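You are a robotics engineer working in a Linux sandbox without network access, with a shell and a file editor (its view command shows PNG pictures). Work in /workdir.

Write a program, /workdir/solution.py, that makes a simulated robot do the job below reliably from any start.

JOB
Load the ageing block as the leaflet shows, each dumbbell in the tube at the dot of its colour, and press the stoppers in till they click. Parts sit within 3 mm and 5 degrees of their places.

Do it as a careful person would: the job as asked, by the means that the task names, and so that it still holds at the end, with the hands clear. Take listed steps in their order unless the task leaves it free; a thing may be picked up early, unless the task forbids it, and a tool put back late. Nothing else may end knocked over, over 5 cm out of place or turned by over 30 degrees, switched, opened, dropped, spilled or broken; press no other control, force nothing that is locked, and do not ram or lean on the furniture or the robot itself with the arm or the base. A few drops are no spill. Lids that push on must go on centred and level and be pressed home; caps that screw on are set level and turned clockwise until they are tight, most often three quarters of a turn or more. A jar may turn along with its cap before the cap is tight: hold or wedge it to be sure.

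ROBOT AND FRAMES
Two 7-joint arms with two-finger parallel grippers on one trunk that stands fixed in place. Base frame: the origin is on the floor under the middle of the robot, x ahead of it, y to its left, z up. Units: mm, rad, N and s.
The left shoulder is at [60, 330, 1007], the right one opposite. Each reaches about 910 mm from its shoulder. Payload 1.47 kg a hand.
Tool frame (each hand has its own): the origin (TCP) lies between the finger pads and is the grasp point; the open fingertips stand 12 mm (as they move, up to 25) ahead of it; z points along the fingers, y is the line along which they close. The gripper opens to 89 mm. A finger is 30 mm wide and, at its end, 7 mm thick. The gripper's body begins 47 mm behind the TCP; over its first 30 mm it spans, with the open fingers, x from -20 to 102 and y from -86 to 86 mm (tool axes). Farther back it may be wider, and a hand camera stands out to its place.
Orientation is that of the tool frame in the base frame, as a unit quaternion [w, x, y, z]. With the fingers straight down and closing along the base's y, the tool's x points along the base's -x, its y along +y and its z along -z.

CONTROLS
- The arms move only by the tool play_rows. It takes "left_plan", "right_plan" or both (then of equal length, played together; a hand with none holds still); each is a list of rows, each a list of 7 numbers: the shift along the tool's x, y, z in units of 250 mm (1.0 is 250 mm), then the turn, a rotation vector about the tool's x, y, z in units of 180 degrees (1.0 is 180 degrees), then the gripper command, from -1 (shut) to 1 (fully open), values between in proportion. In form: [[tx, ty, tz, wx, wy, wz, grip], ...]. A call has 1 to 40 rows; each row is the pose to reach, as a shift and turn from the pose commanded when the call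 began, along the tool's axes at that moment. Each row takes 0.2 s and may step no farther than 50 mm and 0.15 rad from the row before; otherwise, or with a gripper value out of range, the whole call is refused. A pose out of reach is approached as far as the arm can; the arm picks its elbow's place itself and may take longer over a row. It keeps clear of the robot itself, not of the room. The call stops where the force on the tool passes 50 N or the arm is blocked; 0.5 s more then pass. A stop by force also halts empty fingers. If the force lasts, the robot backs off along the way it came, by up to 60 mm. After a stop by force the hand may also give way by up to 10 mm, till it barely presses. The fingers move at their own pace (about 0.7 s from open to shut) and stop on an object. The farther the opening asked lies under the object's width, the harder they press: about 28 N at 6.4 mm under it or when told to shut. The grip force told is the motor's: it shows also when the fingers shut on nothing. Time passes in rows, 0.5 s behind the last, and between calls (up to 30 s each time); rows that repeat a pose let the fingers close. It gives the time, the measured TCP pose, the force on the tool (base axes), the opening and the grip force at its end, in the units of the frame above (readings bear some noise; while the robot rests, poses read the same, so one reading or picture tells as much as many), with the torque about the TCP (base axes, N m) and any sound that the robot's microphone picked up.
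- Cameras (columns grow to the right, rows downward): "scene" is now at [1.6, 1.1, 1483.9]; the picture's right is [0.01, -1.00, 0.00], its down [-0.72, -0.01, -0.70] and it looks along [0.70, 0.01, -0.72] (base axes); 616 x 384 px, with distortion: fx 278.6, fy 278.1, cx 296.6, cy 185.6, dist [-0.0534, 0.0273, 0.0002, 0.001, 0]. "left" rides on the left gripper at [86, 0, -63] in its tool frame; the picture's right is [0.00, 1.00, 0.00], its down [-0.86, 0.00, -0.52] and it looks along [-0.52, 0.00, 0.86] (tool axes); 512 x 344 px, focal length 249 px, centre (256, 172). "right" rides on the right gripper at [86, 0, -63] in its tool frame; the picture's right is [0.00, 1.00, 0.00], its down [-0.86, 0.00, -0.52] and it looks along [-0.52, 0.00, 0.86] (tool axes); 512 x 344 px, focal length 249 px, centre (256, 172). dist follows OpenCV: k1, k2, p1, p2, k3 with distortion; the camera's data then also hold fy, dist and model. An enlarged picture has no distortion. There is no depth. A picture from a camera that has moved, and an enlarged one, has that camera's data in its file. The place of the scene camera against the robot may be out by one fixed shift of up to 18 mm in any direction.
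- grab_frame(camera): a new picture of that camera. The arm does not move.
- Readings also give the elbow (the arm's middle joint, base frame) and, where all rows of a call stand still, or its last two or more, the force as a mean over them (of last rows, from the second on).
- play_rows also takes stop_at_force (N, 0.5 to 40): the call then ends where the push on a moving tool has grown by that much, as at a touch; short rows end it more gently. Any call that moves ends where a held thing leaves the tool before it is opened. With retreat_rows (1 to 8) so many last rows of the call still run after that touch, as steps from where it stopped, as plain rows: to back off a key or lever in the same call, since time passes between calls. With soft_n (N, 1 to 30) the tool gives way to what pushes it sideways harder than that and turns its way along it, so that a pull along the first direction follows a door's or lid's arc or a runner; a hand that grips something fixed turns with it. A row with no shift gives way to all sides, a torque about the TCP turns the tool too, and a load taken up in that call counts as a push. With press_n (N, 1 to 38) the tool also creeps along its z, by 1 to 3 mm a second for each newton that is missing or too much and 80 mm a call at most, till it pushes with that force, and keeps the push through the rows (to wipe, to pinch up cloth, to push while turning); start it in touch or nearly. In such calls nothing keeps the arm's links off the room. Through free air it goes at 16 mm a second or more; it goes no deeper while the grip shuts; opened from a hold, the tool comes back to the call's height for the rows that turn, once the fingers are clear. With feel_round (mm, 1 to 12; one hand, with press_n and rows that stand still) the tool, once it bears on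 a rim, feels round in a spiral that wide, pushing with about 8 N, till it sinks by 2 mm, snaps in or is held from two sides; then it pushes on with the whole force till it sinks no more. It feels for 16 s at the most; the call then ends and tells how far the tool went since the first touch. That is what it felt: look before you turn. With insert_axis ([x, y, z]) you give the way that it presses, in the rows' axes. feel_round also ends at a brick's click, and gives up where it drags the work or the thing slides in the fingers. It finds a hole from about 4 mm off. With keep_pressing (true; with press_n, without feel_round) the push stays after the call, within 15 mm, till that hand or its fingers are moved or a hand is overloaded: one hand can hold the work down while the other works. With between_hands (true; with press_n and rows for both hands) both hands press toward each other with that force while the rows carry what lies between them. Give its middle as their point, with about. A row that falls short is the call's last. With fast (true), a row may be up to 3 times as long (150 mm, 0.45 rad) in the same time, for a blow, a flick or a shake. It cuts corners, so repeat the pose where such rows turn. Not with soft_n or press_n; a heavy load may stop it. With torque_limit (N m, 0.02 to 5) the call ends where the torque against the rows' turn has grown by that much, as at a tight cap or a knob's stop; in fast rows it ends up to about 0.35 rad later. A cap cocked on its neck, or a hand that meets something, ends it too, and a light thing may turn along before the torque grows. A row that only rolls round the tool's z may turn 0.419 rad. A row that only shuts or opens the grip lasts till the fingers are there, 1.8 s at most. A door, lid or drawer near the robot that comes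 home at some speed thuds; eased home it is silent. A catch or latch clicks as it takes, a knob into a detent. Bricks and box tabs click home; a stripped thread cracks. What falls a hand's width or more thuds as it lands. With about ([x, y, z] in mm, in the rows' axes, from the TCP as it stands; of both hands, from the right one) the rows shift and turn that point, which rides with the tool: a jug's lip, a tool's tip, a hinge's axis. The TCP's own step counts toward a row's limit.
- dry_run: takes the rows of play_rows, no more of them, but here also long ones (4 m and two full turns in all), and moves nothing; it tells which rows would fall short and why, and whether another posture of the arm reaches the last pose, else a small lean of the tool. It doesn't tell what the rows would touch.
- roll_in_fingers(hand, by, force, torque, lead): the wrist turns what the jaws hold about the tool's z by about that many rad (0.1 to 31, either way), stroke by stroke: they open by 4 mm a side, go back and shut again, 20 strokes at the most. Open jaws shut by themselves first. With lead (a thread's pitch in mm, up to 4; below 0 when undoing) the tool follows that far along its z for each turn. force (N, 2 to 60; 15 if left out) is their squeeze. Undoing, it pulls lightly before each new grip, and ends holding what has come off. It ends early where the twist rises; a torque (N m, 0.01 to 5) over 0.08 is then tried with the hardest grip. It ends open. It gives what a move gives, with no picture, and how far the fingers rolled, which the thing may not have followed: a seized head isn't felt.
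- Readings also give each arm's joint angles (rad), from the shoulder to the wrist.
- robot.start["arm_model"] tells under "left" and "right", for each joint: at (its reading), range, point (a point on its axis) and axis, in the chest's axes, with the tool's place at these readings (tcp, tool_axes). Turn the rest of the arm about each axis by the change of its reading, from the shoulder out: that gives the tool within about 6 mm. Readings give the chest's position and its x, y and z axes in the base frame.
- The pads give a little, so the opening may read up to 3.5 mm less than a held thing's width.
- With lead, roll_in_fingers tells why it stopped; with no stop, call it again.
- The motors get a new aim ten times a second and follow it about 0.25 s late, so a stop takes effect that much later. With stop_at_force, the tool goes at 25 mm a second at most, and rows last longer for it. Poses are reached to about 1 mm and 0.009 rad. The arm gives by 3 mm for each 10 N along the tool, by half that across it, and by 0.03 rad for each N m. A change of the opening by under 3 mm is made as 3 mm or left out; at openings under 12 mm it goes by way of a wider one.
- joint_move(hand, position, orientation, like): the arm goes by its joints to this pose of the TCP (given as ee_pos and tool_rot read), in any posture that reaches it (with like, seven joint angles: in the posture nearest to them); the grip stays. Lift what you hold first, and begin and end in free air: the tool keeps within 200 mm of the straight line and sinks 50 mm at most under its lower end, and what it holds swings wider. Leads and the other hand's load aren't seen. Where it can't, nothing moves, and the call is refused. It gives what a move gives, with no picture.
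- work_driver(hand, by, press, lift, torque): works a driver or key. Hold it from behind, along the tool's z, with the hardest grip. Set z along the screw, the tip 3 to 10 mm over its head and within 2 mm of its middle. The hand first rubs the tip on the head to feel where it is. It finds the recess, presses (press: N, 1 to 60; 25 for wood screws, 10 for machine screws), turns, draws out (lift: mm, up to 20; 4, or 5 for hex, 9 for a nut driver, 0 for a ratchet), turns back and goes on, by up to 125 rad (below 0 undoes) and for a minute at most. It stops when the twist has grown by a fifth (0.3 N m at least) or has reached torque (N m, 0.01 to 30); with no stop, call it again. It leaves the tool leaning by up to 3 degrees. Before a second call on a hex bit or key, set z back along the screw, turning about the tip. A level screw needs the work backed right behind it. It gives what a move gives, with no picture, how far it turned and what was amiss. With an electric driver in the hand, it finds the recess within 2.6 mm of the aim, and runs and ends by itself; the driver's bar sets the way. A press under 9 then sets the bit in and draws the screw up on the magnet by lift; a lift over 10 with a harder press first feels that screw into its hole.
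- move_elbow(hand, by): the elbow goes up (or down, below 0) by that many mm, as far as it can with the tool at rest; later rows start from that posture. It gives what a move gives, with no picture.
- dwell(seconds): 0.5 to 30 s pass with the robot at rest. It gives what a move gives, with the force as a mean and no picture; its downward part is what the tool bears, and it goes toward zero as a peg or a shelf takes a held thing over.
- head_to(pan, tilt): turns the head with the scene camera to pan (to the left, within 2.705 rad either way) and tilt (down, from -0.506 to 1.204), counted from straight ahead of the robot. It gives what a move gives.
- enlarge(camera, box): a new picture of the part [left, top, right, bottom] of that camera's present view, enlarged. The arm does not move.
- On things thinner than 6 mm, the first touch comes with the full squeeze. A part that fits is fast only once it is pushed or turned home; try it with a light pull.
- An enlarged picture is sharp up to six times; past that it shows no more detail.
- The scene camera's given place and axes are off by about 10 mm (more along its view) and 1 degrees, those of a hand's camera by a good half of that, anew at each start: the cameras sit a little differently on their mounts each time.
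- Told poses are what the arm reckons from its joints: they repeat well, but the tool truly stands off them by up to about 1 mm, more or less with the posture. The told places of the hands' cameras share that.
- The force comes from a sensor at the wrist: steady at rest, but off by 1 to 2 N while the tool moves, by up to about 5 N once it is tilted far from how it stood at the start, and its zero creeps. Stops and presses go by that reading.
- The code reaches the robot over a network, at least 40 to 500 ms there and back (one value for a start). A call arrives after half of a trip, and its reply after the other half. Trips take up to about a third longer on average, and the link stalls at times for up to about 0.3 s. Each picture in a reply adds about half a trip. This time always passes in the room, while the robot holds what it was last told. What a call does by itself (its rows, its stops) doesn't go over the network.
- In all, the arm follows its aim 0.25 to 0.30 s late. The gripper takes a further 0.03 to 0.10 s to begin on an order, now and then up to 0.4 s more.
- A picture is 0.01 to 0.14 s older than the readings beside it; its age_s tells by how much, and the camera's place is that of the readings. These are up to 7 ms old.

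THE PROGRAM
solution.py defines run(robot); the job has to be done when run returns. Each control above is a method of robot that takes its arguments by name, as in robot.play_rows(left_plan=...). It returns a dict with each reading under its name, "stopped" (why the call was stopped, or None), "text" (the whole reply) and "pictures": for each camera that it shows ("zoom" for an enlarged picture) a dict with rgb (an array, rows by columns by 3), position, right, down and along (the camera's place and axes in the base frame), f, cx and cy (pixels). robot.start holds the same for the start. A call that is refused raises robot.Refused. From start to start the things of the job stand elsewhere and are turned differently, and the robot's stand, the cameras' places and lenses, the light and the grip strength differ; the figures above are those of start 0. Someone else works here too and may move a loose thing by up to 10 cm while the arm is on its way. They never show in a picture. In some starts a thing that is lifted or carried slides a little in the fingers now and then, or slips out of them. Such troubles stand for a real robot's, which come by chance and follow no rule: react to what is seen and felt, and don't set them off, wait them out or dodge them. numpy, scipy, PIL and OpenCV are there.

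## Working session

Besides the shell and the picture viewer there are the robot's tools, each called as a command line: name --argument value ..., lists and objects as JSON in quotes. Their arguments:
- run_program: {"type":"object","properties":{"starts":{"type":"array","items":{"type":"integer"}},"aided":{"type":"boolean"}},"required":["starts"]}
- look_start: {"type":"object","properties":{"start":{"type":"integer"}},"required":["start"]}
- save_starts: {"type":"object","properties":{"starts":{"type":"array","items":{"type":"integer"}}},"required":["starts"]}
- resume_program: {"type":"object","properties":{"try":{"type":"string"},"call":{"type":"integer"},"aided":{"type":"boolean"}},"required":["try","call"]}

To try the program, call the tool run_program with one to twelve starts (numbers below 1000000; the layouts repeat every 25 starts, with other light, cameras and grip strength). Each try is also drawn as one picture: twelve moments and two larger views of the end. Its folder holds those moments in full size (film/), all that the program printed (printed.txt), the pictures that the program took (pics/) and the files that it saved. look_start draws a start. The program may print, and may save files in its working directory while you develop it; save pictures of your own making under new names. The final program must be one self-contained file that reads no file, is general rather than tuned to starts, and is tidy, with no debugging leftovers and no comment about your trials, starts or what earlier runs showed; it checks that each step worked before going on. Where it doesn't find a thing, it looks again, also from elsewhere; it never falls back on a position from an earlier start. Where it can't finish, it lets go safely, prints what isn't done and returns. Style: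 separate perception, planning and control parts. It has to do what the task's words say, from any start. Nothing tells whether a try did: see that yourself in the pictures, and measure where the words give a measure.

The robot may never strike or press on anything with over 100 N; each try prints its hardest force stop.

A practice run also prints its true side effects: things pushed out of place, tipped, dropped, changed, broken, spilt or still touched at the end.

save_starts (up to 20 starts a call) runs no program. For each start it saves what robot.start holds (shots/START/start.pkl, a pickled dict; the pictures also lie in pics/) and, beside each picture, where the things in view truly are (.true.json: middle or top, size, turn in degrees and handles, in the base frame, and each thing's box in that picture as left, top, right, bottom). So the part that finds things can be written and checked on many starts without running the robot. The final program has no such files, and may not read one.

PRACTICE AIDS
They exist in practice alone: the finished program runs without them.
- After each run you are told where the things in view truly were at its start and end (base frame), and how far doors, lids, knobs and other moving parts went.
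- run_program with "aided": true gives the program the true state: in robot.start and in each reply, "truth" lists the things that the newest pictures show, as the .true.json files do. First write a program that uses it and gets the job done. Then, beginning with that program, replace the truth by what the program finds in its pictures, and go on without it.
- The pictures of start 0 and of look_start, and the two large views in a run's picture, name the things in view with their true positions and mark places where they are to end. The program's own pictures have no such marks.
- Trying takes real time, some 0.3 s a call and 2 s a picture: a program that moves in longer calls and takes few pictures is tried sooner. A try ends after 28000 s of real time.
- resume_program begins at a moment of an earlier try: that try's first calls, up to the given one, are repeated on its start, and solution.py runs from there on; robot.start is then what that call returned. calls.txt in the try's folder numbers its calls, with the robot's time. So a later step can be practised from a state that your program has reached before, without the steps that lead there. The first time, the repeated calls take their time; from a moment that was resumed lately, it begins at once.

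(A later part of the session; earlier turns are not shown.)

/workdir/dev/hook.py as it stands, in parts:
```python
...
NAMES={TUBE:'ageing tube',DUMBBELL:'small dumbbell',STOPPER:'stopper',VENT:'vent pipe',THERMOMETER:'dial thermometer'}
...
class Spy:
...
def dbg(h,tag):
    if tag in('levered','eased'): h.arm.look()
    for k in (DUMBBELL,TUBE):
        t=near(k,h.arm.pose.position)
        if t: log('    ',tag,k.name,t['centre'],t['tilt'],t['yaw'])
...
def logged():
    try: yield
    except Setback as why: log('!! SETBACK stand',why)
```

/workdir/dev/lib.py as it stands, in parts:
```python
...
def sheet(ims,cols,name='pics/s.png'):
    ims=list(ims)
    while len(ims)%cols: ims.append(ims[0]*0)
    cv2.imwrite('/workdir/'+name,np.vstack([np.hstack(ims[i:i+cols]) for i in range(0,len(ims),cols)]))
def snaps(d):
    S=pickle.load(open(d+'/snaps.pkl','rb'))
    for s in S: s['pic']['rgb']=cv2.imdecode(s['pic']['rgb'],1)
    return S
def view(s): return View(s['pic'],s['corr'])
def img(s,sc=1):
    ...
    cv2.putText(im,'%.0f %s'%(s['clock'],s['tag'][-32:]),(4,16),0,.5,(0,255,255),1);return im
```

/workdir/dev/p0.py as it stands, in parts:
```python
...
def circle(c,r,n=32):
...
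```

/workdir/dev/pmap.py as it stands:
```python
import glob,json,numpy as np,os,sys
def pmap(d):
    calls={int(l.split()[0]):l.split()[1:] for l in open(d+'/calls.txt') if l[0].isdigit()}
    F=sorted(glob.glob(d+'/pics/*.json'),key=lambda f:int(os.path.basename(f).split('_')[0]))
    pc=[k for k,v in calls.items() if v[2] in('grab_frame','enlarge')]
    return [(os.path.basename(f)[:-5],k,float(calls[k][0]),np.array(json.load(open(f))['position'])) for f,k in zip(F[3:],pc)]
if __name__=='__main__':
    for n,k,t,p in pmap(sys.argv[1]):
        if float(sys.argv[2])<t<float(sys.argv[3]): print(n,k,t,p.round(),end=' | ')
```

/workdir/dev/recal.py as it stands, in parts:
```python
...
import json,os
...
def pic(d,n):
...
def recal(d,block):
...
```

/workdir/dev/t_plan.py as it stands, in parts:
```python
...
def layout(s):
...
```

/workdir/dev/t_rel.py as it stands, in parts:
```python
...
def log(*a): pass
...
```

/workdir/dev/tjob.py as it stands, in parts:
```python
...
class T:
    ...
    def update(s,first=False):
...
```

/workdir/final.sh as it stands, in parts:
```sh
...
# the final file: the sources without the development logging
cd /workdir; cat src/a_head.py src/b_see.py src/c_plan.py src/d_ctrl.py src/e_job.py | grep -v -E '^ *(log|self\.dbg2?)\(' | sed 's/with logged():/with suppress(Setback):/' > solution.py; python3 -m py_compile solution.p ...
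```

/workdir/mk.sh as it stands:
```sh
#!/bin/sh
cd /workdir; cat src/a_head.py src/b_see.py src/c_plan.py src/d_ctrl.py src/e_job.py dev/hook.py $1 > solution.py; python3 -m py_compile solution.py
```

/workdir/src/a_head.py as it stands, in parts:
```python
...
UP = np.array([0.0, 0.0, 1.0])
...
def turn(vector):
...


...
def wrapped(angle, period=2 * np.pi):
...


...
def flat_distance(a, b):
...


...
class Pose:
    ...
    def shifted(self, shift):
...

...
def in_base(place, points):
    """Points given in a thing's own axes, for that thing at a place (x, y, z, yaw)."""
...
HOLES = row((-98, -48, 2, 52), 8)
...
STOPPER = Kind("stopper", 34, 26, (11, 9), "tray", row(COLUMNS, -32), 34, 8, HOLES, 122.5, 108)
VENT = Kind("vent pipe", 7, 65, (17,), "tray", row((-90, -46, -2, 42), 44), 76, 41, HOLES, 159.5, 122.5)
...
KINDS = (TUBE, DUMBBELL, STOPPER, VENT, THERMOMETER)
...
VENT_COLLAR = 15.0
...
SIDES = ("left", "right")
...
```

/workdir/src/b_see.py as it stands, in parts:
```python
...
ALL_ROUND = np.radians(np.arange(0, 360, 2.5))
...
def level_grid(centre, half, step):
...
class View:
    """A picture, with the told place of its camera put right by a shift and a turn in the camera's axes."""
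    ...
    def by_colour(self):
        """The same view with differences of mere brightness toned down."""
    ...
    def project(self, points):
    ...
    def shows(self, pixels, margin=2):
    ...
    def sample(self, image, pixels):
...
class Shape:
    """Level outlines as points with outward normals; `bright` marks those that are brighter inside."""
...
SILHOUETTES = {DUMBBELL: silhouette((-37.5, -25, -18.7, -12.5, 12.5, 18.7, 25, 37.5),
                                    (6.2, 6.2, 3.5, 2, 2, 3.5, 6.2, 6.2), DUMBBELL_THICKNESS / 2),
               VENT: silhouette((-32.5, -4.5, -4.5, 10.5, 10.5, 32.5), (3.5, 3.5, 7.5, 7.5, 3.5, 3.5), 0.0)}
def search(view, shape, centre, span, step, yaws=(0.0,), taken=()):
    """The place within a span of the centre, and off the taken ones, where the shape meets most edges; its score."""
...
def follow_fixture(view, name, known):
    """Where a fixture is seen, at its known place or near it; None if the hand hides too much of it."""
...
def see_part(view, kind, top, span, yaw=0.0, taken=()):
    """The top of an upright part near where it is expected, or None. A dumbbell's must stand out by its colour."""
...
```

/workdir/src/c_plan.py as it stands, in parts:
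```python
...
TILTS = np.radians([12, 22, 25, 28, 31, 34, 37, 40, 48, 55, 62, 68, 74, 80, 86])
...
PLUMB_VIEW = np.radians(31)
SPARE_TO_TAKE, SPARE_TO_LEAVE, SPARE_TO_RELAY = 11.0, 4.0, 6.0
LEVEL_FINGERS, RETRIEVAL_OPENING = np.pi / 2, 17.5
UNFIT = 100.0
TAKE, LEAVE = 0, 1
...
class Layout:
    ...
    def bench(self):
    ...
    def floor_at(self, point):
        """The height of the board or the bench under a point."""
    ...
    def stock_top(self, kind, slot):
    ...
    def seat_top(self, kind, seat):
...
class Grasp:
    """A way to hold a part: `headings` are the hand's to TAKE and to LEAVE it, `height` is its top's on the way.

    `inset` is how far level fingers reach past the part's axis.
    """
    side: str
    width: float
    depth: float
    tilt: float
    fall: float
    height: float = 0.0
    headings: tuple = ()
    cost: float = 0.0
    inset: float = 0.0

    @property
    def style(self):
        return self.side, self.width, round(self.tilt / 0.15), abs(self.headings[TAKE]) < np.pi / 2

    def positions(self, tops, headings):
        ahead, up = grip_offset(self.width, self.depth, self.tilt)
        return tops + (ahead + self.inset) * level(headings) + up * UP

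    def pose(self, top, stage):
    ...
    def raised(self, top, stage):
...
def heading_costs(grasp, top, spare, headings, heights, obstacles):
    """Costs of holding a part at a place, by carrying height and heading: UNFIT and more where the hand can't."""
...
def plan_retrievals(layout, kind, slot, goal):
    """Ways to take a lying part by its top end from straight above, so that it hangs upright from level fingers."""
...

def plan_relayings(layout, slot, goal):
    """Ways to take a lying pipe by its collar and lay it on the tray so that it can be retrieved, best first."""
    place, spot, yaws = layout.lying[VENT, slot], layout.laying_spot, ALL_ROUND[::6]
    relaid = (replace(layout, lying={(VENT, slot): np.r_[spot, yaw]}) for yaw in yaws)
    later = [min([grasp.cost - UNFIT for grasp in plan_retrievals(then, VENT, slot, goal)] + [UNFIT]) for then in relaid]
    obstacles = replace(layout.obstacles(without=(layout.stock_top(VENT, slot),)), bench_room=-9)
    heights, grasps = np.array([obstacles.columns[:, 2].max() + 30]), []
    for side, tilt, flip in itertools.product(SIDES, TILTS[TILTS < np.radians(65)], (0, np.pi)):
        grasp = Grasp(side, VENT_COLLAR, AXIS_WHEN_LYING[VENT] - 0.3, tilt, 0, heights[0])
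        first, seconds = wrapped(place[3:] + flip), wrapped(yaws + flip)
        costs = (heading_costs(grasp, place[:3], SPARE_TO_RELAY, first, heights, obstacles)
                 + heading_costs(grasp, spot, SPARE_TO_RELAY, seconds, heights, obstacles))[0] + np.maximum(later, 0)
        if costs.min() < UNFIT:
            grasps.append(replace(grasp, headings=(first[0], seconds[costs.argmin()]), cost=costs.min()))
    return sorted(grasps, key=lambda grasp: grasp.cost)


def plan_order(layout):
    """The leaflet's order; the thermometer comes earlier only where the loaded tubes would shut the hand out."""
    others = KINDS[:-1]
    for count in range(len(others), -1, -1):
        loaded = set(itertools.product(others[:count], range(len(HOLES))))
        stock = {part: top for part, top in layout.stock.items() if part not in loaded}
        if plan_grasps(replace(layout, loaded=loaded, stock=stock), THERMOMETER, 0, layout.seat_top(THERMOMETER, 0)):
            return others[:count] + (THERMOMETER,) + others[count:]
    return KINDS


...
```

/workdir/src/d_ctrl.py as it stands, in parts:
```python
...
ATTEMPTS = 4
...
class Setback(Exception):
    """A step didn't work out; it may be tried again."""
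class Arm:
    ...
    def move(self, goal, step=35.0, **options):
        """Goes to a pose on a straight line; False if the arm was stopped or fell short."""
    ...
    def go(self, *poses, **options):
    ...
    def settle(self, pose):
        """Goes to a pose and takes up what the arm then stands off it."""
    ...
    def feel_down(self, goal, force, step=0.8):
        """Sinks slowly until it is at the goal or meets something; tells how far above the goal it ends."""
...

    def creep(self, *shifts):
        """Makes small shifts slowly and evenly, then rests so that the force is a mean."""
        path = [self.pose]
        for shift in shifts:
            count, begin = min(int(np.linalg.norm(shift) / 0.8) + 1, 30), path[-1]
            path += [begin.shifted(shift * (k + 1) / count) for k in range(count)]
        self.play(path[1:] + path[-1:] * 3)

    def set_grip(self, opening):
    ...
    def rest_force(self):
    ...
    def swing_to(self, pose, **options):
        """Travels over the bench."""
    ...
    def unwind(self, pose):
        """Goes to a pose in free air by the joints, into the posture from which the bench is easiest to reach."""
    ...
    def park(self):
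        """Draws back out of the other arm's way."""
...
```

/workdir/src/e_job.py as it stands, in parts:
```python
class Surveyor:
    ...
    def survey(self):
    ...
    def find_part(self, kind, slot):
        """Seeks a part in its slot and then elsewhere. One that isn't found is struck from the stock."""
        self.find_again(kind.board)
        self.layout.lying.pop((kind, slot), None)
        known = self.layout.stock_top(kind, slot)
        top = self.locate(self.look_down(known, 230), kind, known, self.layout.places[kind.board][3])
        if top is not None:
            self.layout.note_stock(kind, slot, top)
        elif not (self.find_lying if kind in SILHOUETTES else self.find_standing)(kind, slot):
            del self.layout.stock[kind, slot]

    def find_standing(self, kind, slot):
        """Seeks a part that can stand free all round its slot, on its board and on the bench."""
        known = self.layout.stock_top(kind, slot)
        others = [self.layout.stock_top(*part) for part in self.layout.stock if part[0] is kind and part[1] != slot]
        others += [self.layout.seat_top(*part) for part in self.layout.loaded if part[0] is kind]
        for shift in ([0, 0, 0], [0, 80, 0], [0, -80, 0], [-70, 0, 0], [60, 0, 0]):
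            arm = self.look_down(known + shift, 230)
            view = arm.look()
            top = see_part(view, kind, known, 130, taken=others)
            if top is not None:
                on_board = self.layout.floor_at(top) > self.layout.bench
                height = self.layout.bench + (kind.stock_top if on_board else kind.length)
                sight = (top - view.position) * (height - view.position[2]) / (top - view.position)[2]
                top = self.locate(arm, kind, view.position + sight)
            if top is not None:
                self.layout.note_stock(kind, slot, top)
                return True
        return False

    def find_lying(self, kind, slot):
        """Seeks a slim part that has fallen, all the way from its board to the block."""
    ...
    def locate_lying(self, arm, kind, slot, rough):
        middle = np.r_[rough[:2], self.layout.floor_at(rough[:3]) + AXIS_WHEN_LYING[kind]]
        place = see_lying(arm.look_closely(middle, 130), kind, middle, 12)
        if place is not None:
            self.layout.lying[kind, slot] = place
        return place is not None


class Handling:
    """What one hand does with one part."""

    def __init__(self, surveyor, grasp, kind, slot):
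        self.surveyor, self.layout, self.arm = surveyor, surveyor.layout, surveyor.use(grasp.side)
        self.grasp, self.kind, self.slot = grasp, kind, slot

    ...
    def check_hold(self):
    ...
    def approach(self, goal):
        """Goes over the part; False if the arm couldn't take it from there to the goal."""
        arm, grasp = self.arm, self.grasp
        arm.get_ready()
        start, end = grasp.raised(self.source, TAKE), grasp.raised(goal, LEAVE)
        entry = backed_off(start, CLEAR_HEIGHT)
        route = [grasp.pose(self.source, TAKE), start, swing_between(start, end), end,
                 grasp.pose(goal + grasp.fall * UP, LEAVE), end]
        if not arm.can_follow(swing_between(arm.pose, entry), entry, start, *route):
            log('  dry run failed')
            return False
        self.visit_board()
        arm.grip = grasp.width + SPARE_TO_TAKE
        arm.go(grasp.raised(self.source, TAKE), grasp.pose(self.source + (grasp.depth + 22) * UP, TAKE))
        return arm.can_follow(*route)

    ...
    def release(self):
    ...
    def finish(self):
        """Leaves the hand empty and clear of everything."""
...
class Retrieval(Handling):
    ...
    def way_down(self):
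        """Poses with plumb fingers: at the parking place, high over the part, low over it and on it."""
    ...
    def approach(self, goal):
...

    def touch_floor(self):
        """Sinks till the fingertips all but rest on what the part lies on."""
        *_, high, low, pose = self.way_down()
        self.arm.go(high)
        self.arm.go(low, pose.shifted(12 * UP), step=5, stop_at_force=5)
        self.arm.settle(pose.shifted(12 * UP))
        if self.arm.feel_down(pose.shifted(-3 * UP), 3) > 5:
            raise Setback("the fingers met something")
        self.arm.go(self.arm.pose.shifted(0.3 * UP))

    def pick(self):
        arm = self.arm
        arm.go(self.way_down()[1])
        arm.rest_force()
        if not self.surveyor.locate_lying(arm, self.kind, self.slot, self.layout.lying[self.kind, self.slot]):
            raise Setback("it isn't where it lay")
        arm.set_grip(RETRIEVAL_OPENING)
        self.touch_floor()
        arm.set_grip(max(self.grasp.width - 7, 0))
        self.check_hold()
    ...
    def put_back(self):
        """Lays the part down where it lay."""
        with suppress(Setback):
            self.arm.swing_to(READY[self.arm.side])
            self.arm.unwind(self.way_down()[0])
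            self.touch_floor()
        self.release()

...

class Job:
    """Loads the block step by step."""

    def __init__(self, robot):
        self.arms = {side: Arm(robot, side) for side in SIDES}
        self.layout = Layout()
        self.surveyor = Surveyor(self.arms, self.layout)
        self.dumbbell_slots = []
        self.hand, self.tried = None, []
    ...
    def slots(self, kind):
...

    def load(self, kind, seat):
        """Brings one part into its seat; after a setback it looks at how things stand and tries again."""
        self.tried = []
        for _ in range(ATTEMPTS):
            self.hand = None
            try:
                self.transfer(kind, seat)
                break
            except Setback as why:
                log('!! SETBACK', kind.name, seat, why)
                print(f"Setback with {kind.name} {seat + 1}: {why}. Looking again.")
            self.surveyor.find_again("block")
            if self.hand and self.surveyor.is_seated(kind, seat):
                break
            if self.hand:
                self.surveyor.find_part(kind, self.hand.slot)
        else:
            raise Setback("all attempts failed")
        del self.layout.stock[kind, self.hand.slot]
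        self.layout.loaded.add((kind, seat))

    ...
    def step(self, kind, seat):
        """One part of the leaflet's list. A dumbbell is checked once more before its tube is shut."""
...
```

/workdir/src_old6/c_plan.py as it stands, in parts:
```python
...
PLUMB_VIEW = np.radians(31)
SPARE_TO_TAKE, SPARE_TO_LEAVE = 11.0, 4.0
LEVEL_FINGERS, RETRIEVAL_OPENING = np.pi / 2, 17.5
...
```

```bash
cd /workdir && python3 - <<'EOF'
def sub(f,a,b):
    s=open(f).read();assert s.count(a)==1,(f,a,s.count(a));open(f,'w').write(s.replace(a,b))
s=open('src/c_plan.py').read();i=s.index('def plan_relayings');j=s.index('def plan_order')
s=s[:i]+'''def plan_relayings(layout, slot, goal):
    """Ways to take a lying pipe by its collar and lay it on the tray so that it can be retrieved, best first.

    The fingers may come down askew to the pipe; they turn it as they shut.
    """
    place, spot, yaws = layout.lying[VENT, slot], layout.laying_spot, ALL_ROUND[::6]
    retrievals = [plan_retrievals(replace(layout, lying={(VENT, slot): np.r_[spot, yaw]}), VENT, slot, goal)
                  for yaw in yaws]
    later = np.array([min((grasp.cost for grasp in found), default=np.inf) for found in retrievals])
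    obstacles = replace(layout.obstacles(without=(layout.stock_top(VENT, slot),)), bench_room=-9)
    heights, grasps = np.array([obstacles.columns[:, 2].max() + 30]), []
    for side, tilt, flip in itertools.product(SIDES, TILTS[:11:2], (0, np.pi)):
        grasp, seconds = Grasp(side, VENT_COLLAR, VENT_COLLAR / 2 - 0.3, tilt, 0, heights[0]), wrapped(yaws + flip)
        laying = heading_costs(grasp, spot, 2 * SPARE_TO_LEAVE, seconds, heights, obstacles)[0]
        best = np.argmin(laying + later)
        for skew in (0, 0.35, -0.35, 0.7, -0.7):
            first, spare = wrapped(place[3:] + flip + skew), 6 + 27 * abs(skew)
            taking = heading_costs(grasp, place[:3], spare, first, heights, obstacles).item()
            if max(taking, laying[best]) < UNFIT and retrievals[best]:
                cost = taking + laying[best] + later[best] + 20 * abs(skew)
                grasps.append(replace(grasp, headings=(first[0], seconds[best]), cost=cost, spare=spare))
    return sorted(grasps, key=lambda grasp: grasp.cost)


'''+s[j:]
open('src/c_plan.py','w').write(s)
sub('src/c_plan.py','SPARE_TO_TAKE, SPARE_TO_LEAVE, SPARE_TO_RELAY = 11.0, 4.0, 6.0','SPARE_TO_TAKE, SPARE_TO_LEAVE = 11.0, 4.0')
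sub('src/c_plan.py','''    `inset` is how far level fingers reach past the part's axis.
''','''    `inset` is how far level fingers reach past the part's axis, `spare` how much wider they open to take it.
''')
sub('src/c_plan.py','''    inset: float = 0.0
''','''    inset: float = 0.0
    spare: float = SPARE_TO_TAKE
''')
sub('src/e_job.py','arm.grip = grasp.width + SPARE_TO_TAKE','arm.grip = grasp.width + grasp.spare')
sub('src/d_ctrl.py','''    def creep(self''','''    def touch_floor(self, pose):
        """Sinks to a pose, or as near to it as leaves the fingertips all but resting on what lies under them."""
        self.go(pose.shifted(12 * UP), step=5, stop_at_force=5)
        self.settle(pose.shifted(12 * UP))
        if self.feel_down(pose.shifted(-3 * UP), 3) > 5:
            raise Setback("the fingers met something")
        self.go(self.pose.shifted(0.3 * UP))

    def creep(self''')
sub('src/e_job.py','''    def touch_floor(self):
        """Sinks till the fingertips all but rest on what the part lies on."""
        *_, high, low, pose = self.way_down()
        self.arm.go(high)
        self.arm.go(low, pose.shifted(12 * UP), step=5, stop_at_force=5)
        self.arm.settle(pose.shifted(12 * UP))
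        if self.arm.feel_down(pose.shifted(-3 * UP), 3) > 5:
            raise Setback("the fingers met something")
        self.arm.go(self.arm.pose.shifted(0.3 * UP))

    def pick(self):
        arm = self.arm
        arm.go(self.way_down()[1])
        arm.rest_force()
        if not self.surveyor.locate_lying(arm, self.kind, self.slot, self.layout.lying[self.kind, self.slot]):
            raise Setback("it isn't where it lay")
        arm.set_grip(RETRIEVAL_OPENING)
        self.touch_floor()
''','''    def descend(self):
        *_, high, low, pose = self.way_down()
        self.arm.go(high)
        self.arm.go(low, step=5, stop_at_force=5)
        self.arm.touch_floor(pose)

    def pick(self):
        arm = self.arm
        arm.go(self.way_down()[1])
        self.surveyor.check_lying(arm, self.kind, self.slot)
        arm.set_grip(RETRIEVAL_OPENING)
        self.descend()
''')
sub('src/e_job.py','''            self.arm.unwind(self.way_down()[0])
            self.touch_floor()
''','''            self.arm.unwind(self.way_down()[0])
            self.descend()
''')
sub('src/e_job.py','''        return place is not None


class Handling:''','''        return place is not None

    def check_lying(self, arm, kind, slot):
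        arm.rest_force()
        if not self.locate_lying(arm, kind, slot, self.layout.lying[kind, slot]):
            raise Setback("it isn't where it lay")


class Handling:''')
sub('src/e_job.py','''class Job:''','''class Relaying(Handling):
    """What one hand does with a pipe that lies where it can't be retrieved: it lays it on the free part of the tray."""

    @property
    def source(self):
        return self.layout.lying[self.kind, self.slot][:3]

    def pick(self):
        arm, grasp = self.arm, self.grasp
        self.surveyor.check_lying(arm, self.kind, self.slot)
        arm.touch_floor(grasp.pose(self.source, TAKE))
        arm.set_grip(grasp.width - 7)
        self.dbg('gripped')
        self.check_hold()
        arm.go(arm.pose.shifted(12 * UP), step=4)

    def put_back(self):
        with suppress(Setback):
            self.arm.swing_to(self.grasp.raised(self.layout.laying_spot, LEAVE), step=30)
            self.arm.touch_floor(self.grasp.pose(self.layout.laying_spot, LEAVE))
        self.release()


class Job:''')
sub('src/e_job.py','''    def load(self, kind, seat):
        """Brings one part into its seat; after a setback it looks at how things stand and tries again."""
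        self.tried = []
        for _ in range(ATTEMPTS):
''','''    def relay_pipe(self, slot, goal):
        """Moves a fallen pipe to where it can be retrieved, and seeks it again."""
        for grasp in plan_relayings(self.layout, slot, goal)[:12]:
            log('relay', f"{grasp.side} t{np.degrees(grasp.tilt):.0f} h{np.degrees(grasp.headings[0]):.0f}>{np.degrees(grasp.headings[1]):.0f} c{grasp.cost:.0f} s{grasp.spare:.0f}", self.layout.lying[VENT, slot])
            hand, reached = Relaying(self.surveyor, grasp, VENT, slot), True
            with logged():
                reached = hand.approach(self.layout.laying_spot)
                if reached:
                    hand.pick()
            hand.finish()
            if reached:
                self.surveyor.find_part(VENT, slot)
                return

    def load(self, kind, seat):
        """Brings one part into its seat; after a setback it looks at how things stand and tries again."""
        self.tried = []
        for _ in range(ATTEMPTS + 2):
''')
sub('src/e_job.py','''            if self.hand:
                self.surveyor.find_part(kind, self.hand.slot)
        else:''','''            fallen = [slot for slot in self.slots(kind) if (kind, slot) in self.layout.lying]
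            if self.hand:
                self.surveyor.find_part(kind, self.hand.slot)
            elif kind is VENT and fallen:
                self.relay_pipe(fallen[0], self.layout.seat_top(kind, seat))
        else:''')
EOF
python3 dev/t_rel.py | tail -1; sed -n 455,490p runs/088_start22/calls.txt | tr '\n' ';'; cat runs/088_start22/printed.txt; python3 dev/pmap.py runs/088_start22 1300 1700; cat dev/x17.py
```

```text
Counter({'no': 49, 'relay': 37, 'direct': 34}) 68.65265154838562
455 750.0 s play_rows;456 751.4 s play_rows;457 752.7 s play_rows;458 754.0 s play_rows;459 755.4 s play_rows;460 756.8 s play_rows;461 758.1 s play_rows;462 759.5 s play_rows;463 760.8 s play_rows;464 762.1 s play_rows;465 766.3 s play_rows;466 768.6 s play_rows;467 771.2 s play_rows;468 772.3 s play_rows;469 775.2 s play_rows;470 776.1 s play_rows;471 780.6 s play_rows;472 781.5 s play_rows;473 782.5 s play_rows;474 783.5 s play_rows;475 784.5 s play_rows;476 793.2 s play_rows;477 797.8 s play_rows;478 798.9 s play_rows;479 800.8 s play_rows;480 802.9 s play_rows;481 804.1 s play_rows;482 807.2 s play_rows;483 808.3 s play_rows;484 809.7 s play_rows;485 809.9 s grab_frame;486 810.4 s enlarge;487 812.1 s play_rows;488 813.8 s play_rows;489 815.0 s play_rows;490 816.3 s play_rows;Setback with vent pipe 4: it isn't where it was. Looking again.
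Setback with vent pipe 1: there is none within reach. Looking again.
Setback with vent pipe 1: there is none within reach. Looking again.
Setback with vent pipe 1: there is none within reach. Looking again.
Setback with vent pipe 1: there is none within reach. Looking again.
Giving up vent pipe 1: all attempts failed.
Not done: vent pipe 1 isn't loaded.
855_right 795 1300.2 [ 595.  -35. 1102.] | 856_zoom 796 1302.8 [ 595.  -35. 1102.] | 864_left 804 1318.1 [ 646.  151. 1122.] | 865_zoom 805 1318.6 [ 646.  151. 1122.] | 872_right 812 1330.5 [ 684. -158. 1158.] | 876_zoom 816 1334.7 [ 686. -158. 1056.] | 889_right 829 1353.7 [ 680.  174. 1146.] | 893_right 833 1356.8 [ 629.  141. 1158.] | 905_zoom 844 1379.6 [ 678.  175. 1132.] | 913_left 852 1394.0 [ 596.  138. 1122.] | 914_zoom 853 1394.5 [ 596.  138. 1122.] | 921_right 860 1406.3 [ 673. -203. 1195.] | 925_zoom 864 1410.6 [ 674. -203. 1057.] | 940_right 879 1433.5 [ 631.  161. 1146.] | 950_zoom 888 1453.6 [ 629.  162. 1133.] | 958_left 896 1469.6 [ 548.  125. 1122.] | 959_zoom 897 1470.1 [ 548.  125. 1122.] | 966_right 904 1481.1 [ 657. -225. 1192.] | 970_zoom 908 1485.0 [ 657. -224. 1054.] | 985_right 923 1507.9 [ 586.  156. 1144.] | 995_zoom 932 1527.8 [ 584.  156. 1131.] | 1003_left 940 1543.4 [ 501.  111. 1122.] | 1004_zoom 941 1543.8 [ 501.  111. 1122.] | 1008_left 945 1548.3 [ 599.  128. 1160.] | 1012_left 949 1553.1 [ 502.  110. 1123.] | 1013_zoom 950 1553.5 [ 502.  110. 1123.] | 1017_left 954 1558.2 [ 599.  128. 1159.] | 1021_left 958 1563.0 [ 502.  110. 1122.] | 1022_zoom 959 1563.4 [ 502.  110. 1122.] | 1026_left 963 1567.9 [ 598.  129. 1160.] | 1030_left 967 1572.7 [ 502.  111. 1122.] | 1031_zoom 968 1573.1 [ 502.  111. 1122.] | 1035_left 972 1577.9 [ 599.  129. 1159.] | 1042_right 979 1590.4 [ 608. -298. 1083.]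 | 1043_zoom 980 1591.0 [ 608. -298. 1083.] | 1051_left 987 1605.7 [ 588. -259. 1202.] | 1055_zoom 991 1609.4 [ 587. -259. 1060.] | 1070_left 1006 1635.4 [ 699.  208. 1078.] | 1079_zoom 1015 1656.6 [ 695.  208. 1053.] | # dev: retrieval of lying parts
exec(open('/workdir/dev/x16.py').read().split('def run')[0])
def run(robot):
    try:
        job,kind=setup(robot);L=job.layout
        if kind is DUMBBELL: slot,seat=0,1
        else:
            slot,seat=0,2
            for i in (0,1): L.loaded.add((VENT,i));del L.stock[VENT,i+1]
        job.surveyor.find_part(kind,slot);log('lying',L.lying.values())
        if kind is VENT: del L.stock[VENT,3]
        job.step(kind,seat)
        for a in job.arms.values(): a.park()
    except Exception as e: log(traceback.format_exc());print('EXC',repr(e)[:80])
    pickle.dump(G['snaps'],open('snaps.pkl','wb'));print(*RES)
```

```bash
cd /workdir && cat > dev/x20.py <<'EOF'
# dev: one pipe left, lying; relays it, then lets it go again at random places
import random
_pr=plan_retrievals
def plan_retrievals(layout,kind,slot,goal):
    return _pr(layout,kind,slot,goal) if flat_distance(layout.lying[kind,slot][:3],layout.laying_spot)<30 or not G.get('force') else []
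_bring=Handling.bring
def bring(h,top,stage,mouth):
    if G['drops'] and stage==LEAVE:
        G['drops']-=1;L=h.layout;r=G['rng'];G['force']=True
        while 1:
            p=L.laying_spot+r.uniform(-.2,.7)*(top-L.laying_spot)+[r.uniform(-90,60),0,0];p[2]=L.bench+120
            o=L.obstacles()
            if (flat_distance(o.columns[:,:3],p)-o.columns[:,3]).min()>35 and flat_distance(p,L.laying_spot)>50: break
        h.arm.swing_to(h.grasp.raised(p,stage),step=30);h.arm.move(h.grasp.pose(p+60*UP,stage),step=20);h.arm.set_grip(25);h.arm.rest_force();h.arm.rest_force()
        T=h.arm.robot._r.grab_frame(camera='scene')
        log('DROP TRUE',[(t['centre'],t['tilt'],t['yaw']) for t in T['truth'] if t['name']==NAMES[h.kind] and t['tilt']>8])
        raise Setback('let go')
    return _bring(h,top,stage,mouth)
Handling.bring=bring
def run(robot):
    try:
        job=Job(Spy(robot));L=job.layout;f='/workdir/dev/st22b.pkl';G['rng']=random.SystemRandom();G['drops']=3
        job.surveyor.survey()
        for k in KINDS[:4]:
            for i in range(4):
                if (k,i)!=(VENT,0): L.loaded.add((k,i));del L.stock[k,i]
        job.surveyor.find_part(VENT,0);log('lying',L.lying.values())
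        for _ in range(3):
            try: job.step(VENT,0);break
            except Setback as why: log('GAVEUP',why)
        for a in job.arms.values(): a.park()
    except Exception as e: log(traceback.format_exc());print('EXC',repr(e)[:80])
    pickle.dump(G['snaps'],open('snaps.pkl','wb'))
import builtins
def print(*a): 
    if 'EXC' in a: builtins.print(*a)
EOF
./mk.sh dev/x20.py
```

```text
(no output)
```

resume_program --try "088_start22" --call 945 --aided true

```text
start 22: the program ran to its end; ended at 2401 s after 559 calls; force stops 0; side effects: none; picture: runs/094_start22/film.png
truly, at the start (base frame, mm): ageing block middle [599.0, 129.0, 855.0], turned 15.0 degrees; ageing tube middle [653.0, 411.0, 888.0], turned -93.0 degrees; small dumbbell middle [569.0, 308.0, 875.0], turned -93.0 degrees; vent pipe middle [662.0, -131.0, 873.0], turned -107.0 degrees; ageing tube middle [650.0, 357.0, 888.0], turned -93.0 degrees; small dumbbell middle [575.0, 416.0, 875.0], turned -93.0 degrees; vent pipe middle [649.0, -173.0, 873.0], turned -107.0 degrees; ageing tube middle [648.0, 304.0, 888.0], turned -93.0 degrees; small dumbbell middle [566.0, 254.0, 875.0], turned -93.0 degrees; vent pipe middle [637.0, -215.0, 873.0], turned -107.0 degrees; ageing tube middle [645.0, 250.0, 888.0], turned -93.0 degrees; small dumbbell middle [572.0, 362.0, 875.0], turned -93.0 degrees; vent pipe middle [624.0, -258.0, 873.0], turned -107.0 degrees; dial thermometer middle [611.0, -301.0, 875.0], turned -107.0 degrees; stopper middle [587.0, -118.0, 851.0], turned -107.0 degrees; stopper middle [571.0, -169.0, 851.0], turned -107.0 degrees
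truly, at the end (base frame, mm): ageing block middle [599.0, 129.0, 855.0], turned 15.0 degrees; ageing tube middle [502.0, 110.0, 888.0], turned -109.0 degrees; small dumbbell middle [502.0, 109.0, 879.0], turned -165.0 degrees; vent pipe middle [565.0, -128.0, 870.0], turned 60.0 degrees; ageing tube middle [550.0, 124.0, 888.0], turned -94.0 degrees; vent pipe middle [647.0, 151.0, 956.0], turned -97.0 degrees; vent pipe middle [598.0, 137.0, 956.0], turned -89.0 degrees; ageing tube middle [647.0, 151.0, 888.0], turned -104.0 degrees; vent pipe middle [550.0, 125.0, 956.0], turned -103.0 degrees; dial thermometer middle [610.0, -298.0, 875.0], turned -107.0 degrees; stopper middle [647.0, 151.0, 939.0], turned -93.0 degrees; stopper middle [599.0, 137.0, 939.0], turned -97.0 degrees; stopper middle [550.0, 124.0, 939.0], turned -97.0 degrees; stopper middle [502.0, 110.0, 939.0], turned -82.0 degrees; parts board middle [605.0, 333.0, 845.0], turned -93.0 degrees; parts board middle [593.0, -203.0, 850.0], turned -107.0 degrees
```

```bash
cd /workdir; d=$(ls -d runs/094*); grep -v -E "retrieval|track|^.{7}  see |looked" $d/log.txt | sed 's/array//g' | cut -c1-160 | head -120
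```

```text
1560.9 block [598.   128.   830.     0.26] 0.9731574654579163
1597.6 cal left 9 [-0.13 -0.58 -3.82] [ 1.17 -0.95 -5.76] [598.13 128.91 828.83   0.27] 0.11
1597.6 stand off [-0.22  0.31 -0.43] [0.14 0.23 0.13]
1639.1 cal right 9 [-2.43  0.61 -0.33] [10.22  1.24 10.59] [597.27 129.11 830.11   0.27] 0.11
1639.1 stand off [-1.07  0.69  0.78] [0.11 0.22 0.08]
1684.3   locate vent pipe [-0.76  0.52  0.  ] 0.43 0.43
1690.2   lying vent pipe [ 610.22 -111.65  840.8     5.76] 1.01 0.83
1690.2   lying vent pipe [ 609.78 -110.68  844.8     5.76] 0.83 0.64
1690.2 lying dict_values([([ 609.78, -110.68,  844.8 ,    5.76])])
1706.6   locate stopper [-0.13 -0.13  0.  ] 1.16 1.00
1706.6   mouth [-0.13 -0.13  0.  ]
1706.6 !! SETBACK vent pipe 0 there is none within reach
1711.8 relay left t31 h-30>-15 c91 s6 [ 609.78 -110.68  844.8     5.76]
1726.8   lying vent pipe [ 608.62 -108.39  844.8     5.74] 0.77 0.58
1739.4      gripped dumbbell [551.0, 124.0, 879.0] 0 -164.0
1739.4      gripped tube [550.0, 124.0, 888.0] 0 -94.0
1786.7   locate vent pipe [-0.64  0.61  0.  ] 0.43 0.46
1793.2   lying vent pipe [ 533.2  -159.04  840.8     2.89] 0.54 0.56
1801.3   lying vent pipe [ 563.03 -194.95  840.8     6.  ] 0.94 0.93
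1801.3   lying vent pipe [ 563.43 -194.81  844.8     5.97] 0.83 0.58
1816.8   locate stopper [-0.09 -0.08  0.  ] 1.20 1.00
1816.8   mouth [-0.09 -0.08  0.  ]
1816.8 vent pipe 0 right t90 h-18>45 c91 w7 z1083 f0
1828.5   way True [-0.15, -0.297, 0.012, 1.759, 0.003, 1.676, 0.176]
1832.7   lying vent pipe [ 562.05 -194.72  844.8     5.96] 0.66 0.57
1854.0      gripped dumbbell [502.0, 109.0, 879.0] 0 -165.0
1854.0      gripped tube [502.0, 110.0, 888.0] 0 -109.0
1861.7      up dumbbell [502.0, 109.0, 879.0] 0 -165.0
1861.7      up tube [502.0, 110.0, 888.0] 0 -109.0
1870.0    HEARD ['heard: thud']
1872.7 DROP TRUE [([483.0, -167.0, 838.0], 90, -1.0)]
1874.6 !! SETBACK vent pipe 0 let go
1888.7   locate vent pipe [-1.31  1.14  0.  ] 0.41 0.22
1904.9   locate vent pipe [-0.26  0.8   0.  ] 0.44 0.40
1910.6   lying vent pipe [ 483.4  -167.74  840.8     4.77] 0.57 0.57
1918.0   lying vent pipe [ 484.09 -167.77  840.8     4.65] 0.95 0.76
1918.0   lying vent pipe [ 482.5  -167.3   836.8     4.71] 0.99 0.54
1932.8   locate stopper [-0.13 -0.05  0.  ] 1.17 1.00
1932.8   mouth [-0.13 -0.05  0.  ]
1932.8 !! SETBACK vent pipe 0 there is none within reach
1937.9 relay left t31 h-90>-15 c91 s6 [ 482.5  -167.3   836.8     4.71]
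1954.1   lying vent pipe [ 482.14 -166.81  836.8     4.71] 0.76 0.58
1966.3      gripped tube [502.0, 110.0, 888.0] 0 -109.0
2013.5   locate vent pipe [-0.46  0.46  0.  ] 0.44 0.40
2019.9   lying vent pipe [ 527.86 -158.41  840.8     6.01] 0.53 0.50
2027.6   lying vent pipe [ 561.74 -196.1   840.8     6.03] 1.03 0.97
2027.6   lying vent pipe [ 562.37 -196.    844.8     5.96] 0.88 0.60
2043.7   locate stopper [-0.15 -0.06  0.  ] 1.16 1.00
2043.7   mouth [-0.15 -0.06  0.  ]
2043.7 vent pipe 0 right t90 h-19>45 c91 w7 z1083 f0
2055.4   way True [-0.155, -0.297, 0.016, 1.759, 0.005, 1.677, 0.185]
2061.1   lying vent pipe [ 561.24 -195.73  844.8     5.97] 0.65 0.53
2082.6      gripped dumbbell [502.0, 109.0, 879.0] 0 -165.0
2082.6      gripped tube [502.0, 110.0, 888.0] 0 -109.0
2090.1      up dumbbell [502.0, 109.0, 879.0] 0 -165.0
2090.1      up tube [502.0, 110.0, 888.0] 0 -109.0
2099.7    HEARD ['heard: thud']
2102.4 DROP TRUE []
2104.2 !! SETBACK vent pipe 0 let go
2118.3   locate vent pipe [0.62 1.62 0.  ] 0.42 0.18
2134.2   locate vent pipe [-0.81  0.65  0.  ] 0.44 0.39
2140.0   lying vent pipe [ 529.45 -156.24  840.8     6.  ] 0.49 0.54
2147.9   lying vent pipe [ 694.1  -128.25  840.8     2.86] 0.50 0.53
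2161.6   lying vent pipe [599.66 119.95 840.8    1.73] 0.47 0.46
2177.0   lying vent pipe [ 544.71 -110.51  840.8     5.98] 0.50 0.56
2186.3   lying vent pipe [ 540.14 -129.5   840.8     5.97] 0.47 0.54
2200.9   lying vent pipe [526.88 125.81 840.8    4.72] 0.58 0.53
2217.0   lying vent pipe [515.59  73.52 840.8    4.98] 0.55 0.58
2225.3   lying vent pipe [ 526.69 -160.05  840.8     5.94] 0.52 0.69
2239.9   lying vent pipe [589.07 103.16 840.8    4.51] 0.59 0.61
2247.3   locate stopper [-0.11 -0.09  0.  ] 1.18 1.00
2247.3   mouth [-0.11 -0.09  0.  ]
2247.3 !! SETBACK vent pipe 0 there is none within reach
2258.9   locate stopper [-0.07 -0.09  0.  ] 1.20 1.00
2258.9   mouth [-0.07 -0.09  0.  ]
2258.9 !! SETBACK vent pipe 0 there is none within reach
2264.1 GAVEUP all attempts failed
2269.2   locate stopper [-0.11 -0.12  0.  ] 1.17 1.00
2269.2   mouth [-0.11 -0.12  0.  ]
2269.2 !! SETBACK vent pipe 0 there is none within reach
2281.0   locate stopper [-0.14 -0.08  0.  ] 1.17 1.00
2281.0   mouth [-0.14 -0.08  0.  ]
2281.0 !! SETBACK vent pipe 0 there is none within reach
2291.2   locate stopper [-0.15 -0.09  0.  ] 1.17 1.00
2291.2   mouth [-0.15 -0.09  0.  ]
2291.2 !! SETBACK vent pipe 0 there is none within reach
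2302.8   locate stopper [ 0.01 -0.08  0.  ] 1.20 1.00
2302.8   mouth [ 0.01 -0.08  0.  ]
2302.8 !! SETBACK vent pipe 0 there is none within reach
2314.0   locate stopper [-0.14 -0.05  0.  ] 1.17 1.00
2314.0   mouth [-0.14 -0.05  0.  ]
2314.0 !! SETBACK vent pipe 0 there is none within reach
2324.8   locate stopper [-0.09 -0.08  0.  ] 1.20 1.00
2324.8   mouth [-0.09 -0.08  0.  ]
2324.8 !! SETBACK vent pipe 0 there is none within reach
2330.6 GAVEUP all attempts failed
2336.3   locate stopper [-0.1  -0.07  0.  ] 1.19 1.00
2336.3   mouth [-0.1  -0.07  0.  ]
2336.3 !! SETBACK vent pipe 0 there is none within reach
2346.5   locate stopper [-0.14 -0.06  0.  ] 1.17 1.00
2346.5   mouth [-0.14 -0.06  0.  ]
2346.5 !! SETBACK vent pipe 0 there is none within reach
2356.7   locate stopper [-0.16 -0.04  0.  ] 1.15 1.00
2356.7   mouth [-0.16 -0.04  0.  ]
2356.7 !! SETBACK vent pipe 0 there is none within reach
2367.2   locate stopper [-0.2  -0.12  0.  ] 1.16 1.00
2367.2   mouth [-0.2  -0.12  0.  ]
2367.2 !! SETBACK vent pipe 0 there is none within reach
2378.9   locate stopper [-0.14 -0.09  0.  ] 1.17 1.00
2378.9   mouth [-0.14 -0.09  0.  ]
2378.9 !! SETBACK vent pipe 0 there is none within reach
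2390.7   locate stopper [-0.11 -0.09  0.  ] 1.18 1.00
2390.7   mouth [-0.11 -0.09  0.  ]
2390.7 !! SETBACK vent pipe 0 there is none within reach
2396.6 GAVEUP all attempts failed
```

```bash
cd /workdir && cat > /tmp/a.py <<'EOF'
exec(open('/workdir/dev/lib.py').read())
S=[s for s in snaps('runs/094_start22') if 2104<s['clock']<2240 and s['pic']['f']<260]
def log(*a): print('     ',*a)
known=np.array([661.,-130,906]);ims=[]
for s in S:
    v=view(s);px=v.project(np.array([565,-128,903.]))
    if not v.shows(px): continue
    print(s['clock'],s['tag'],v.position.round(),px.round())
    t=see_part(v,VENT,known,130);print('  ->',t)
    im=img(s);cv2.circle(im,tuple(px.astype(int)),14,(0,255,0),1);ims.append(im)
sheet(ims[:6],3)
EOF
python3 /tmp/a.py
```

```text
2114.7 /load:vent/find [ 599.  130. 1163.] [498. 117.]
        locate vent pipe [-95.39   6.06   0.  ] 0.80 0.88
  -> [ 565.61 -123.94  906.  ]
2118.3 /load:vent/follow [ 503.  110. 1162.] [438.  20.]
        locate vent pipe [-96.84   6.67   0.  ] 0.79 0.79
  -> [ 564.16 -123.33  906.  ]
2128.7 /load:vent/find_part/find [ 592. -201. 1160.] [180. 181.]
        locate vent pipe [-95.17   0.26   0.  ] 0.75 0.58
  -> [ 565.83 -129.74  906.  ]
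2140.0 /load:vent/find_part [ 594.  -35. 1101.] [339. 263.]
        locate vent pipe [-95.87   3.75   0.  ] 0.80 0.85
  -> [ 565.13 -126.25  906.  ]
2147.9 /load:vent/find_part [ 594. -200. 1102.] [158. 186.]
        locate vent pipe [-95.32   0.16   0.  ] 0.64 0.69
  -> [ 565.68 -129.84  906.  ]
2186.3 /load:vent/find_part [ 683. -203. 1101.] [138. 304.]
        locate vent pipe [-17.15 -82.57   0.  ] 0.63 0.42
  -> [ 643.85 -212.57  906.  ]
2217.0 /load:vent/find_part [ 485.  -35. 1101.] [409. 156.]
        locate vent pipe [-97.9    2.75   0.  ] 0.83 0.96
  -> [ 563.1  -127.25  906.  ]
2225.3 /load:vent/find_part [ 483. -201. 1100.] [192.  50.]
        locate vent pipe [-97.44  -0.2    0.  ] 0.79 0.81
  -> [ 563.56 -130.2   906.  ]
```

View /workdir/pics/s.png

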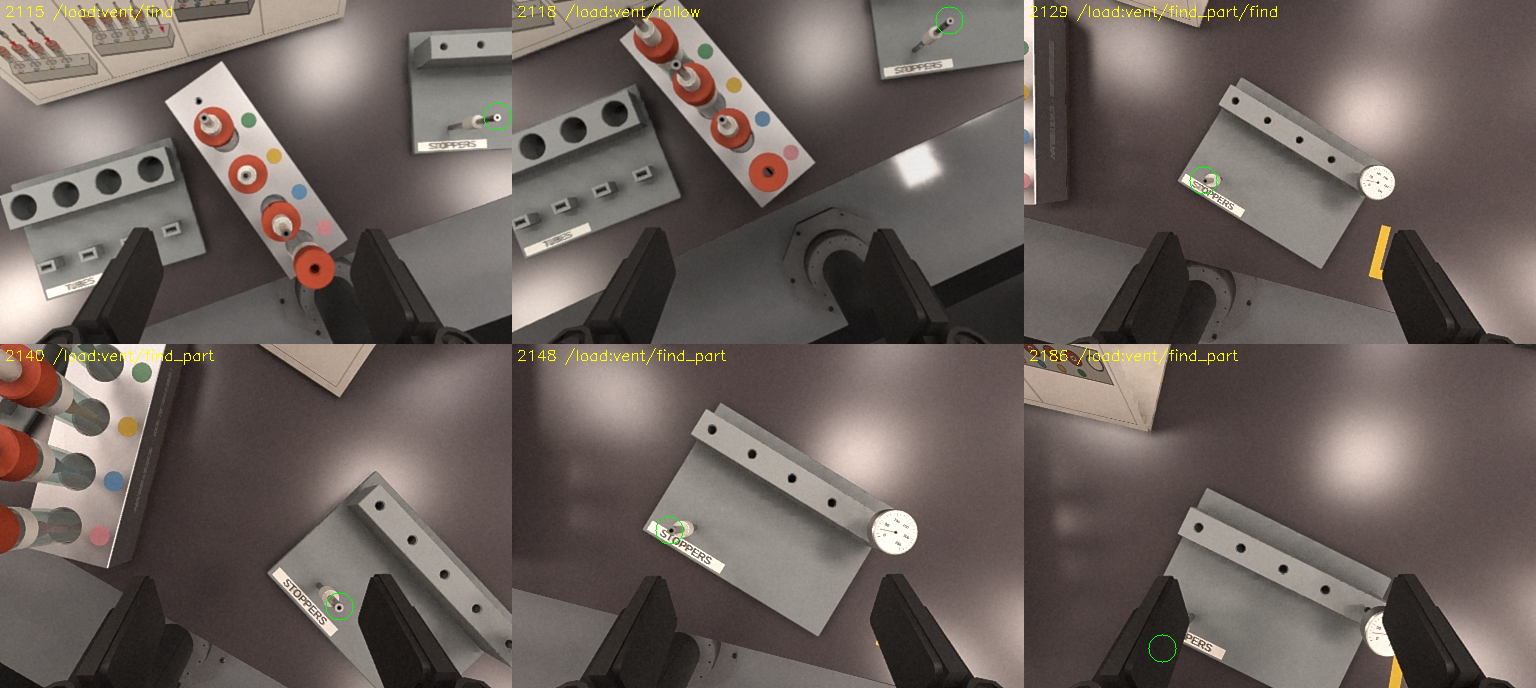

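```bash
cd /workdir && python3 - <<'EOF'
def sub(f,a,b):
    s=open(f).read();assert s.count(a)==1,(f,a,s.count(a));open(f,'w').write(s.replace(a,b))
sub('src/e_job.py','''        elif not (self.find_lying if kind in SILHOUETTES else self.find_standing)(kind, slot):''','''        elif not (kind in SILHOUETTES and self.find_lying(kind, slot) or self.find_standing(kind, slot)):''')
sub('src/e_job.py','''                on_board = self.layout.floor_at(top) > self.layout.bench
                height = self.layout.bench + (kind.stock_top if on_board else kind.length)
''','''                height = self.layout.floor_at(top) + kind.length
''')
sub('src/e_job.py','''"""Seeks a part that can stand free all round its slot, on its board and on the bench."""''','''"""Seeks a part that stands free all round its slot, on its board and on the bench."""''')
EOF
cat > dev/t_hole.py <<'EOF'
exec(open('/workdir/dev/recal.py').read())
V=[]
for d in glob.glob('runs/060*')+glob.glob('runs/089*')+glob.glob('runs/034*')+glob.glob('runs/093*'):
    for s in pickle.load(open(d+'/snaps.pkl','rb')):
        if s['tag'].endswith('load:vent/locate') and s['w']>80:
            s['pic']['rgb']=cv2.imdecode(s['pic']['rgb'],1);v=view(s);b=s['places']['block'];H=in_base(b,HOLES+86.5*UP);k=np.argmin(flat_distance(H,v.position))
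            T=[t for t in s['truth'] if t['name']=='small dumbbell' and flat_distance(t['centre'],H[k])<12]
            V.append((d[-3:]+'/%d'%k,v,H[k],b[3],T[0]['tilt'] if T else -1))
d='runs/088_start21';C=recal(d,None);P=pmap(d);i=[k for n,k,t,p in P].index(718)
side=P[i-1][0].split('_')[1];b=follow_fixture(View(pic(d,P[i-1][0]),C[side][0]),'block',C[side][1]);V.append(('u21/0',View(pic(d,P[i][0]),C[side][0]),in_base(b,HOLES[0]+86.5*UP),b[3],7))
pickle.dump([(n,vars(v)|{'told':None},h,y,t) for n,v,h,y,t in V],open('/tmp/holes.pkl','wb'))
EOF
python3 dev/t_hole.py; cat > /tmp/b.py <<'EOF'
exec(open('/workdir/dev/lib.py').read())
V=pickle.load(open('/tmp/holes.pkl','rb'));R=[];ims=[]
TAB_SIDES=Shape(np.array([[x,y,0] for y in(-1.55,1.55) for x in np.linspace(-2,2,9)]),np.repeat([[0,-1.,0],[0,1,0]],9,0),np.full(18,False))
for n,dv,h,yaw,t in V:
    v=View.__new__(View);v.__dict__.update(dv)
    p,sc=search(v,TAB_SIDES,h,3,.2,yaw+np.radians(np.arange(-20,21,4)))
    p2,sc2=search(v.by_colour(),TAB_SIDES,h,3,.2,yaw+np.radians(np.arange(-20,21,4)))
    R.append((round(sc,2),round(sc2,2),n,t))
    if t>0 or sc<.9:
        g=level_grid(np.zeros(3),35,.2)@turn(yaw*UP).T+h;im=v.sample(v.rgb,v.project(g))[...,::-1];im=cv2.resize((255*(im/255)**.6).astype('u1'),(142,142))
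        cv2.putText(im,'%s %d %.2f'%(n,t,sc),(2,12),0,.45,(255,255,255),1);ims.append(im)
print(len(R));print([tuple(map(str,r)) for r in sorted(R)[:10]]);print([tuple(map(str,r)) for r in sorted(R,key=lambda r:r[1])[:10]]);print([tuple(map(str,r)) for r in R if r[3]>0]);print(np.percentile([r[:2] for r in R],[5,25,50,75],axis=0).T)
sheet(ims[:30],10)
EOF
python3 /tmp/b.py
```

```text
106
[('0.84', '0.78', '128/3', '7'), ('0.87', '0.89', '129/2', '0'), ('0.99', '0.92', '111/1', '0'), ('1.01', '0.97', '111/3', '0'), ('1.04', '0.96', '128/2', '0'), ('1.05', '1.09', '104/3', '0'), ('1.06', '1.0', '111/0', '0'), ('1.06', '1.01', '111/2', '0'), ('1.06', '1.06', 'u21/0', '7'), ('1.06', '1.07', '104/2', '0')]
[('0.84', '0.78', '128/3', '7'), ('0.87', '0.89', '129/2', '0'), ('0.99', '0.92', '111/1', '0'), ('1.04', '0.96', '128/2', '0'), ('1.01', '0.97', '111/3', '0'), ('1.06', '1.0', '111/0', '0'), ('1.06', '1.01', '111/2', '0'), ('1.08', '1.02', '130/2', '0'), ('1.12', '1.03', '131/1', '0'), ('1.09', '1.04', '130/3', '0')]
[('0.84', '0.78', '128/3', '7'), ('1.06', '1.06', 'u21/0', '7')]
[[1.05 1.13 1.16 1.21]
 [1.   1.08 1.12 1.17]]
```

View /workdir/pics/s.png

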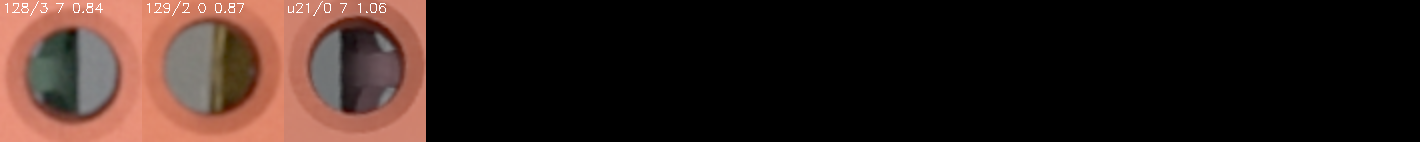

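```bash
cd /workdir && cat > /tmp/b.py <<'EOF'
exec(open('/workdir/dev/lib.py').read())
V=pickle.load(open('/tmp/holes.pkl','rb'));R=[]
def f(view,top,rad):
    grid=level_grid(np.zeros(3),20,0.2)
    tones=view.sample(view.tones,view.project(top-STOPPER.length*UP+grid)).mean(-1)
    slopes=np.array(np.gradient(cv2.GaussianBlur(tones,(0,0),1.5)))[:,flat_distance(grid,0)<rad]
    a,b=np.linalg.eigvalsh(slopes@slopes.T);return a/b
for n,dv,h,yaw,t in V:
    v=View.__new__(View);v.__dict__.update(dv);top=see_part(v,STOPPER,h+36*UP,6)
    R.append(([round(float(f(v,top,r)),3) for r in(2.4,2.7,3.)],n,t))
for k in range(3): print([(r[0][k],r[1],r[2]) for r in sorted(R,key=lambda r:-r[0][k])[:8]])
EOF
python3 /tmp/b.py
```

```text
[(0.069, '103/0', 0), (0.06, '100/0', 0), (0.056, 'u21/0', 7), (0.048, '100/2', 0), (0.047, '128/3', 7), (0.037, '100/1', 0), (0.033, '130/3', 0), (0.027, '132/3', 0)]
[(0.077, '128/3', 7), (0.065, 'u21/0', 7), (0.064, '103/0', 0), (0.062, '100/0', 0), (0.045, '100/2', 0), (0.037, '131/1', 0), (0.035, '100/1', 0), (0.031, '130/3', 0)]
[(0.099, '128/3', 7), (0.065, 'u21/0', 7), (0.06, '130/0', 0), (0.059, '100/0', 0), (0.059, '103/0', 0), (0.046, '131/1', 0), (0.035, '100/2', 0), (0.033, '100/1', 0)]
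```

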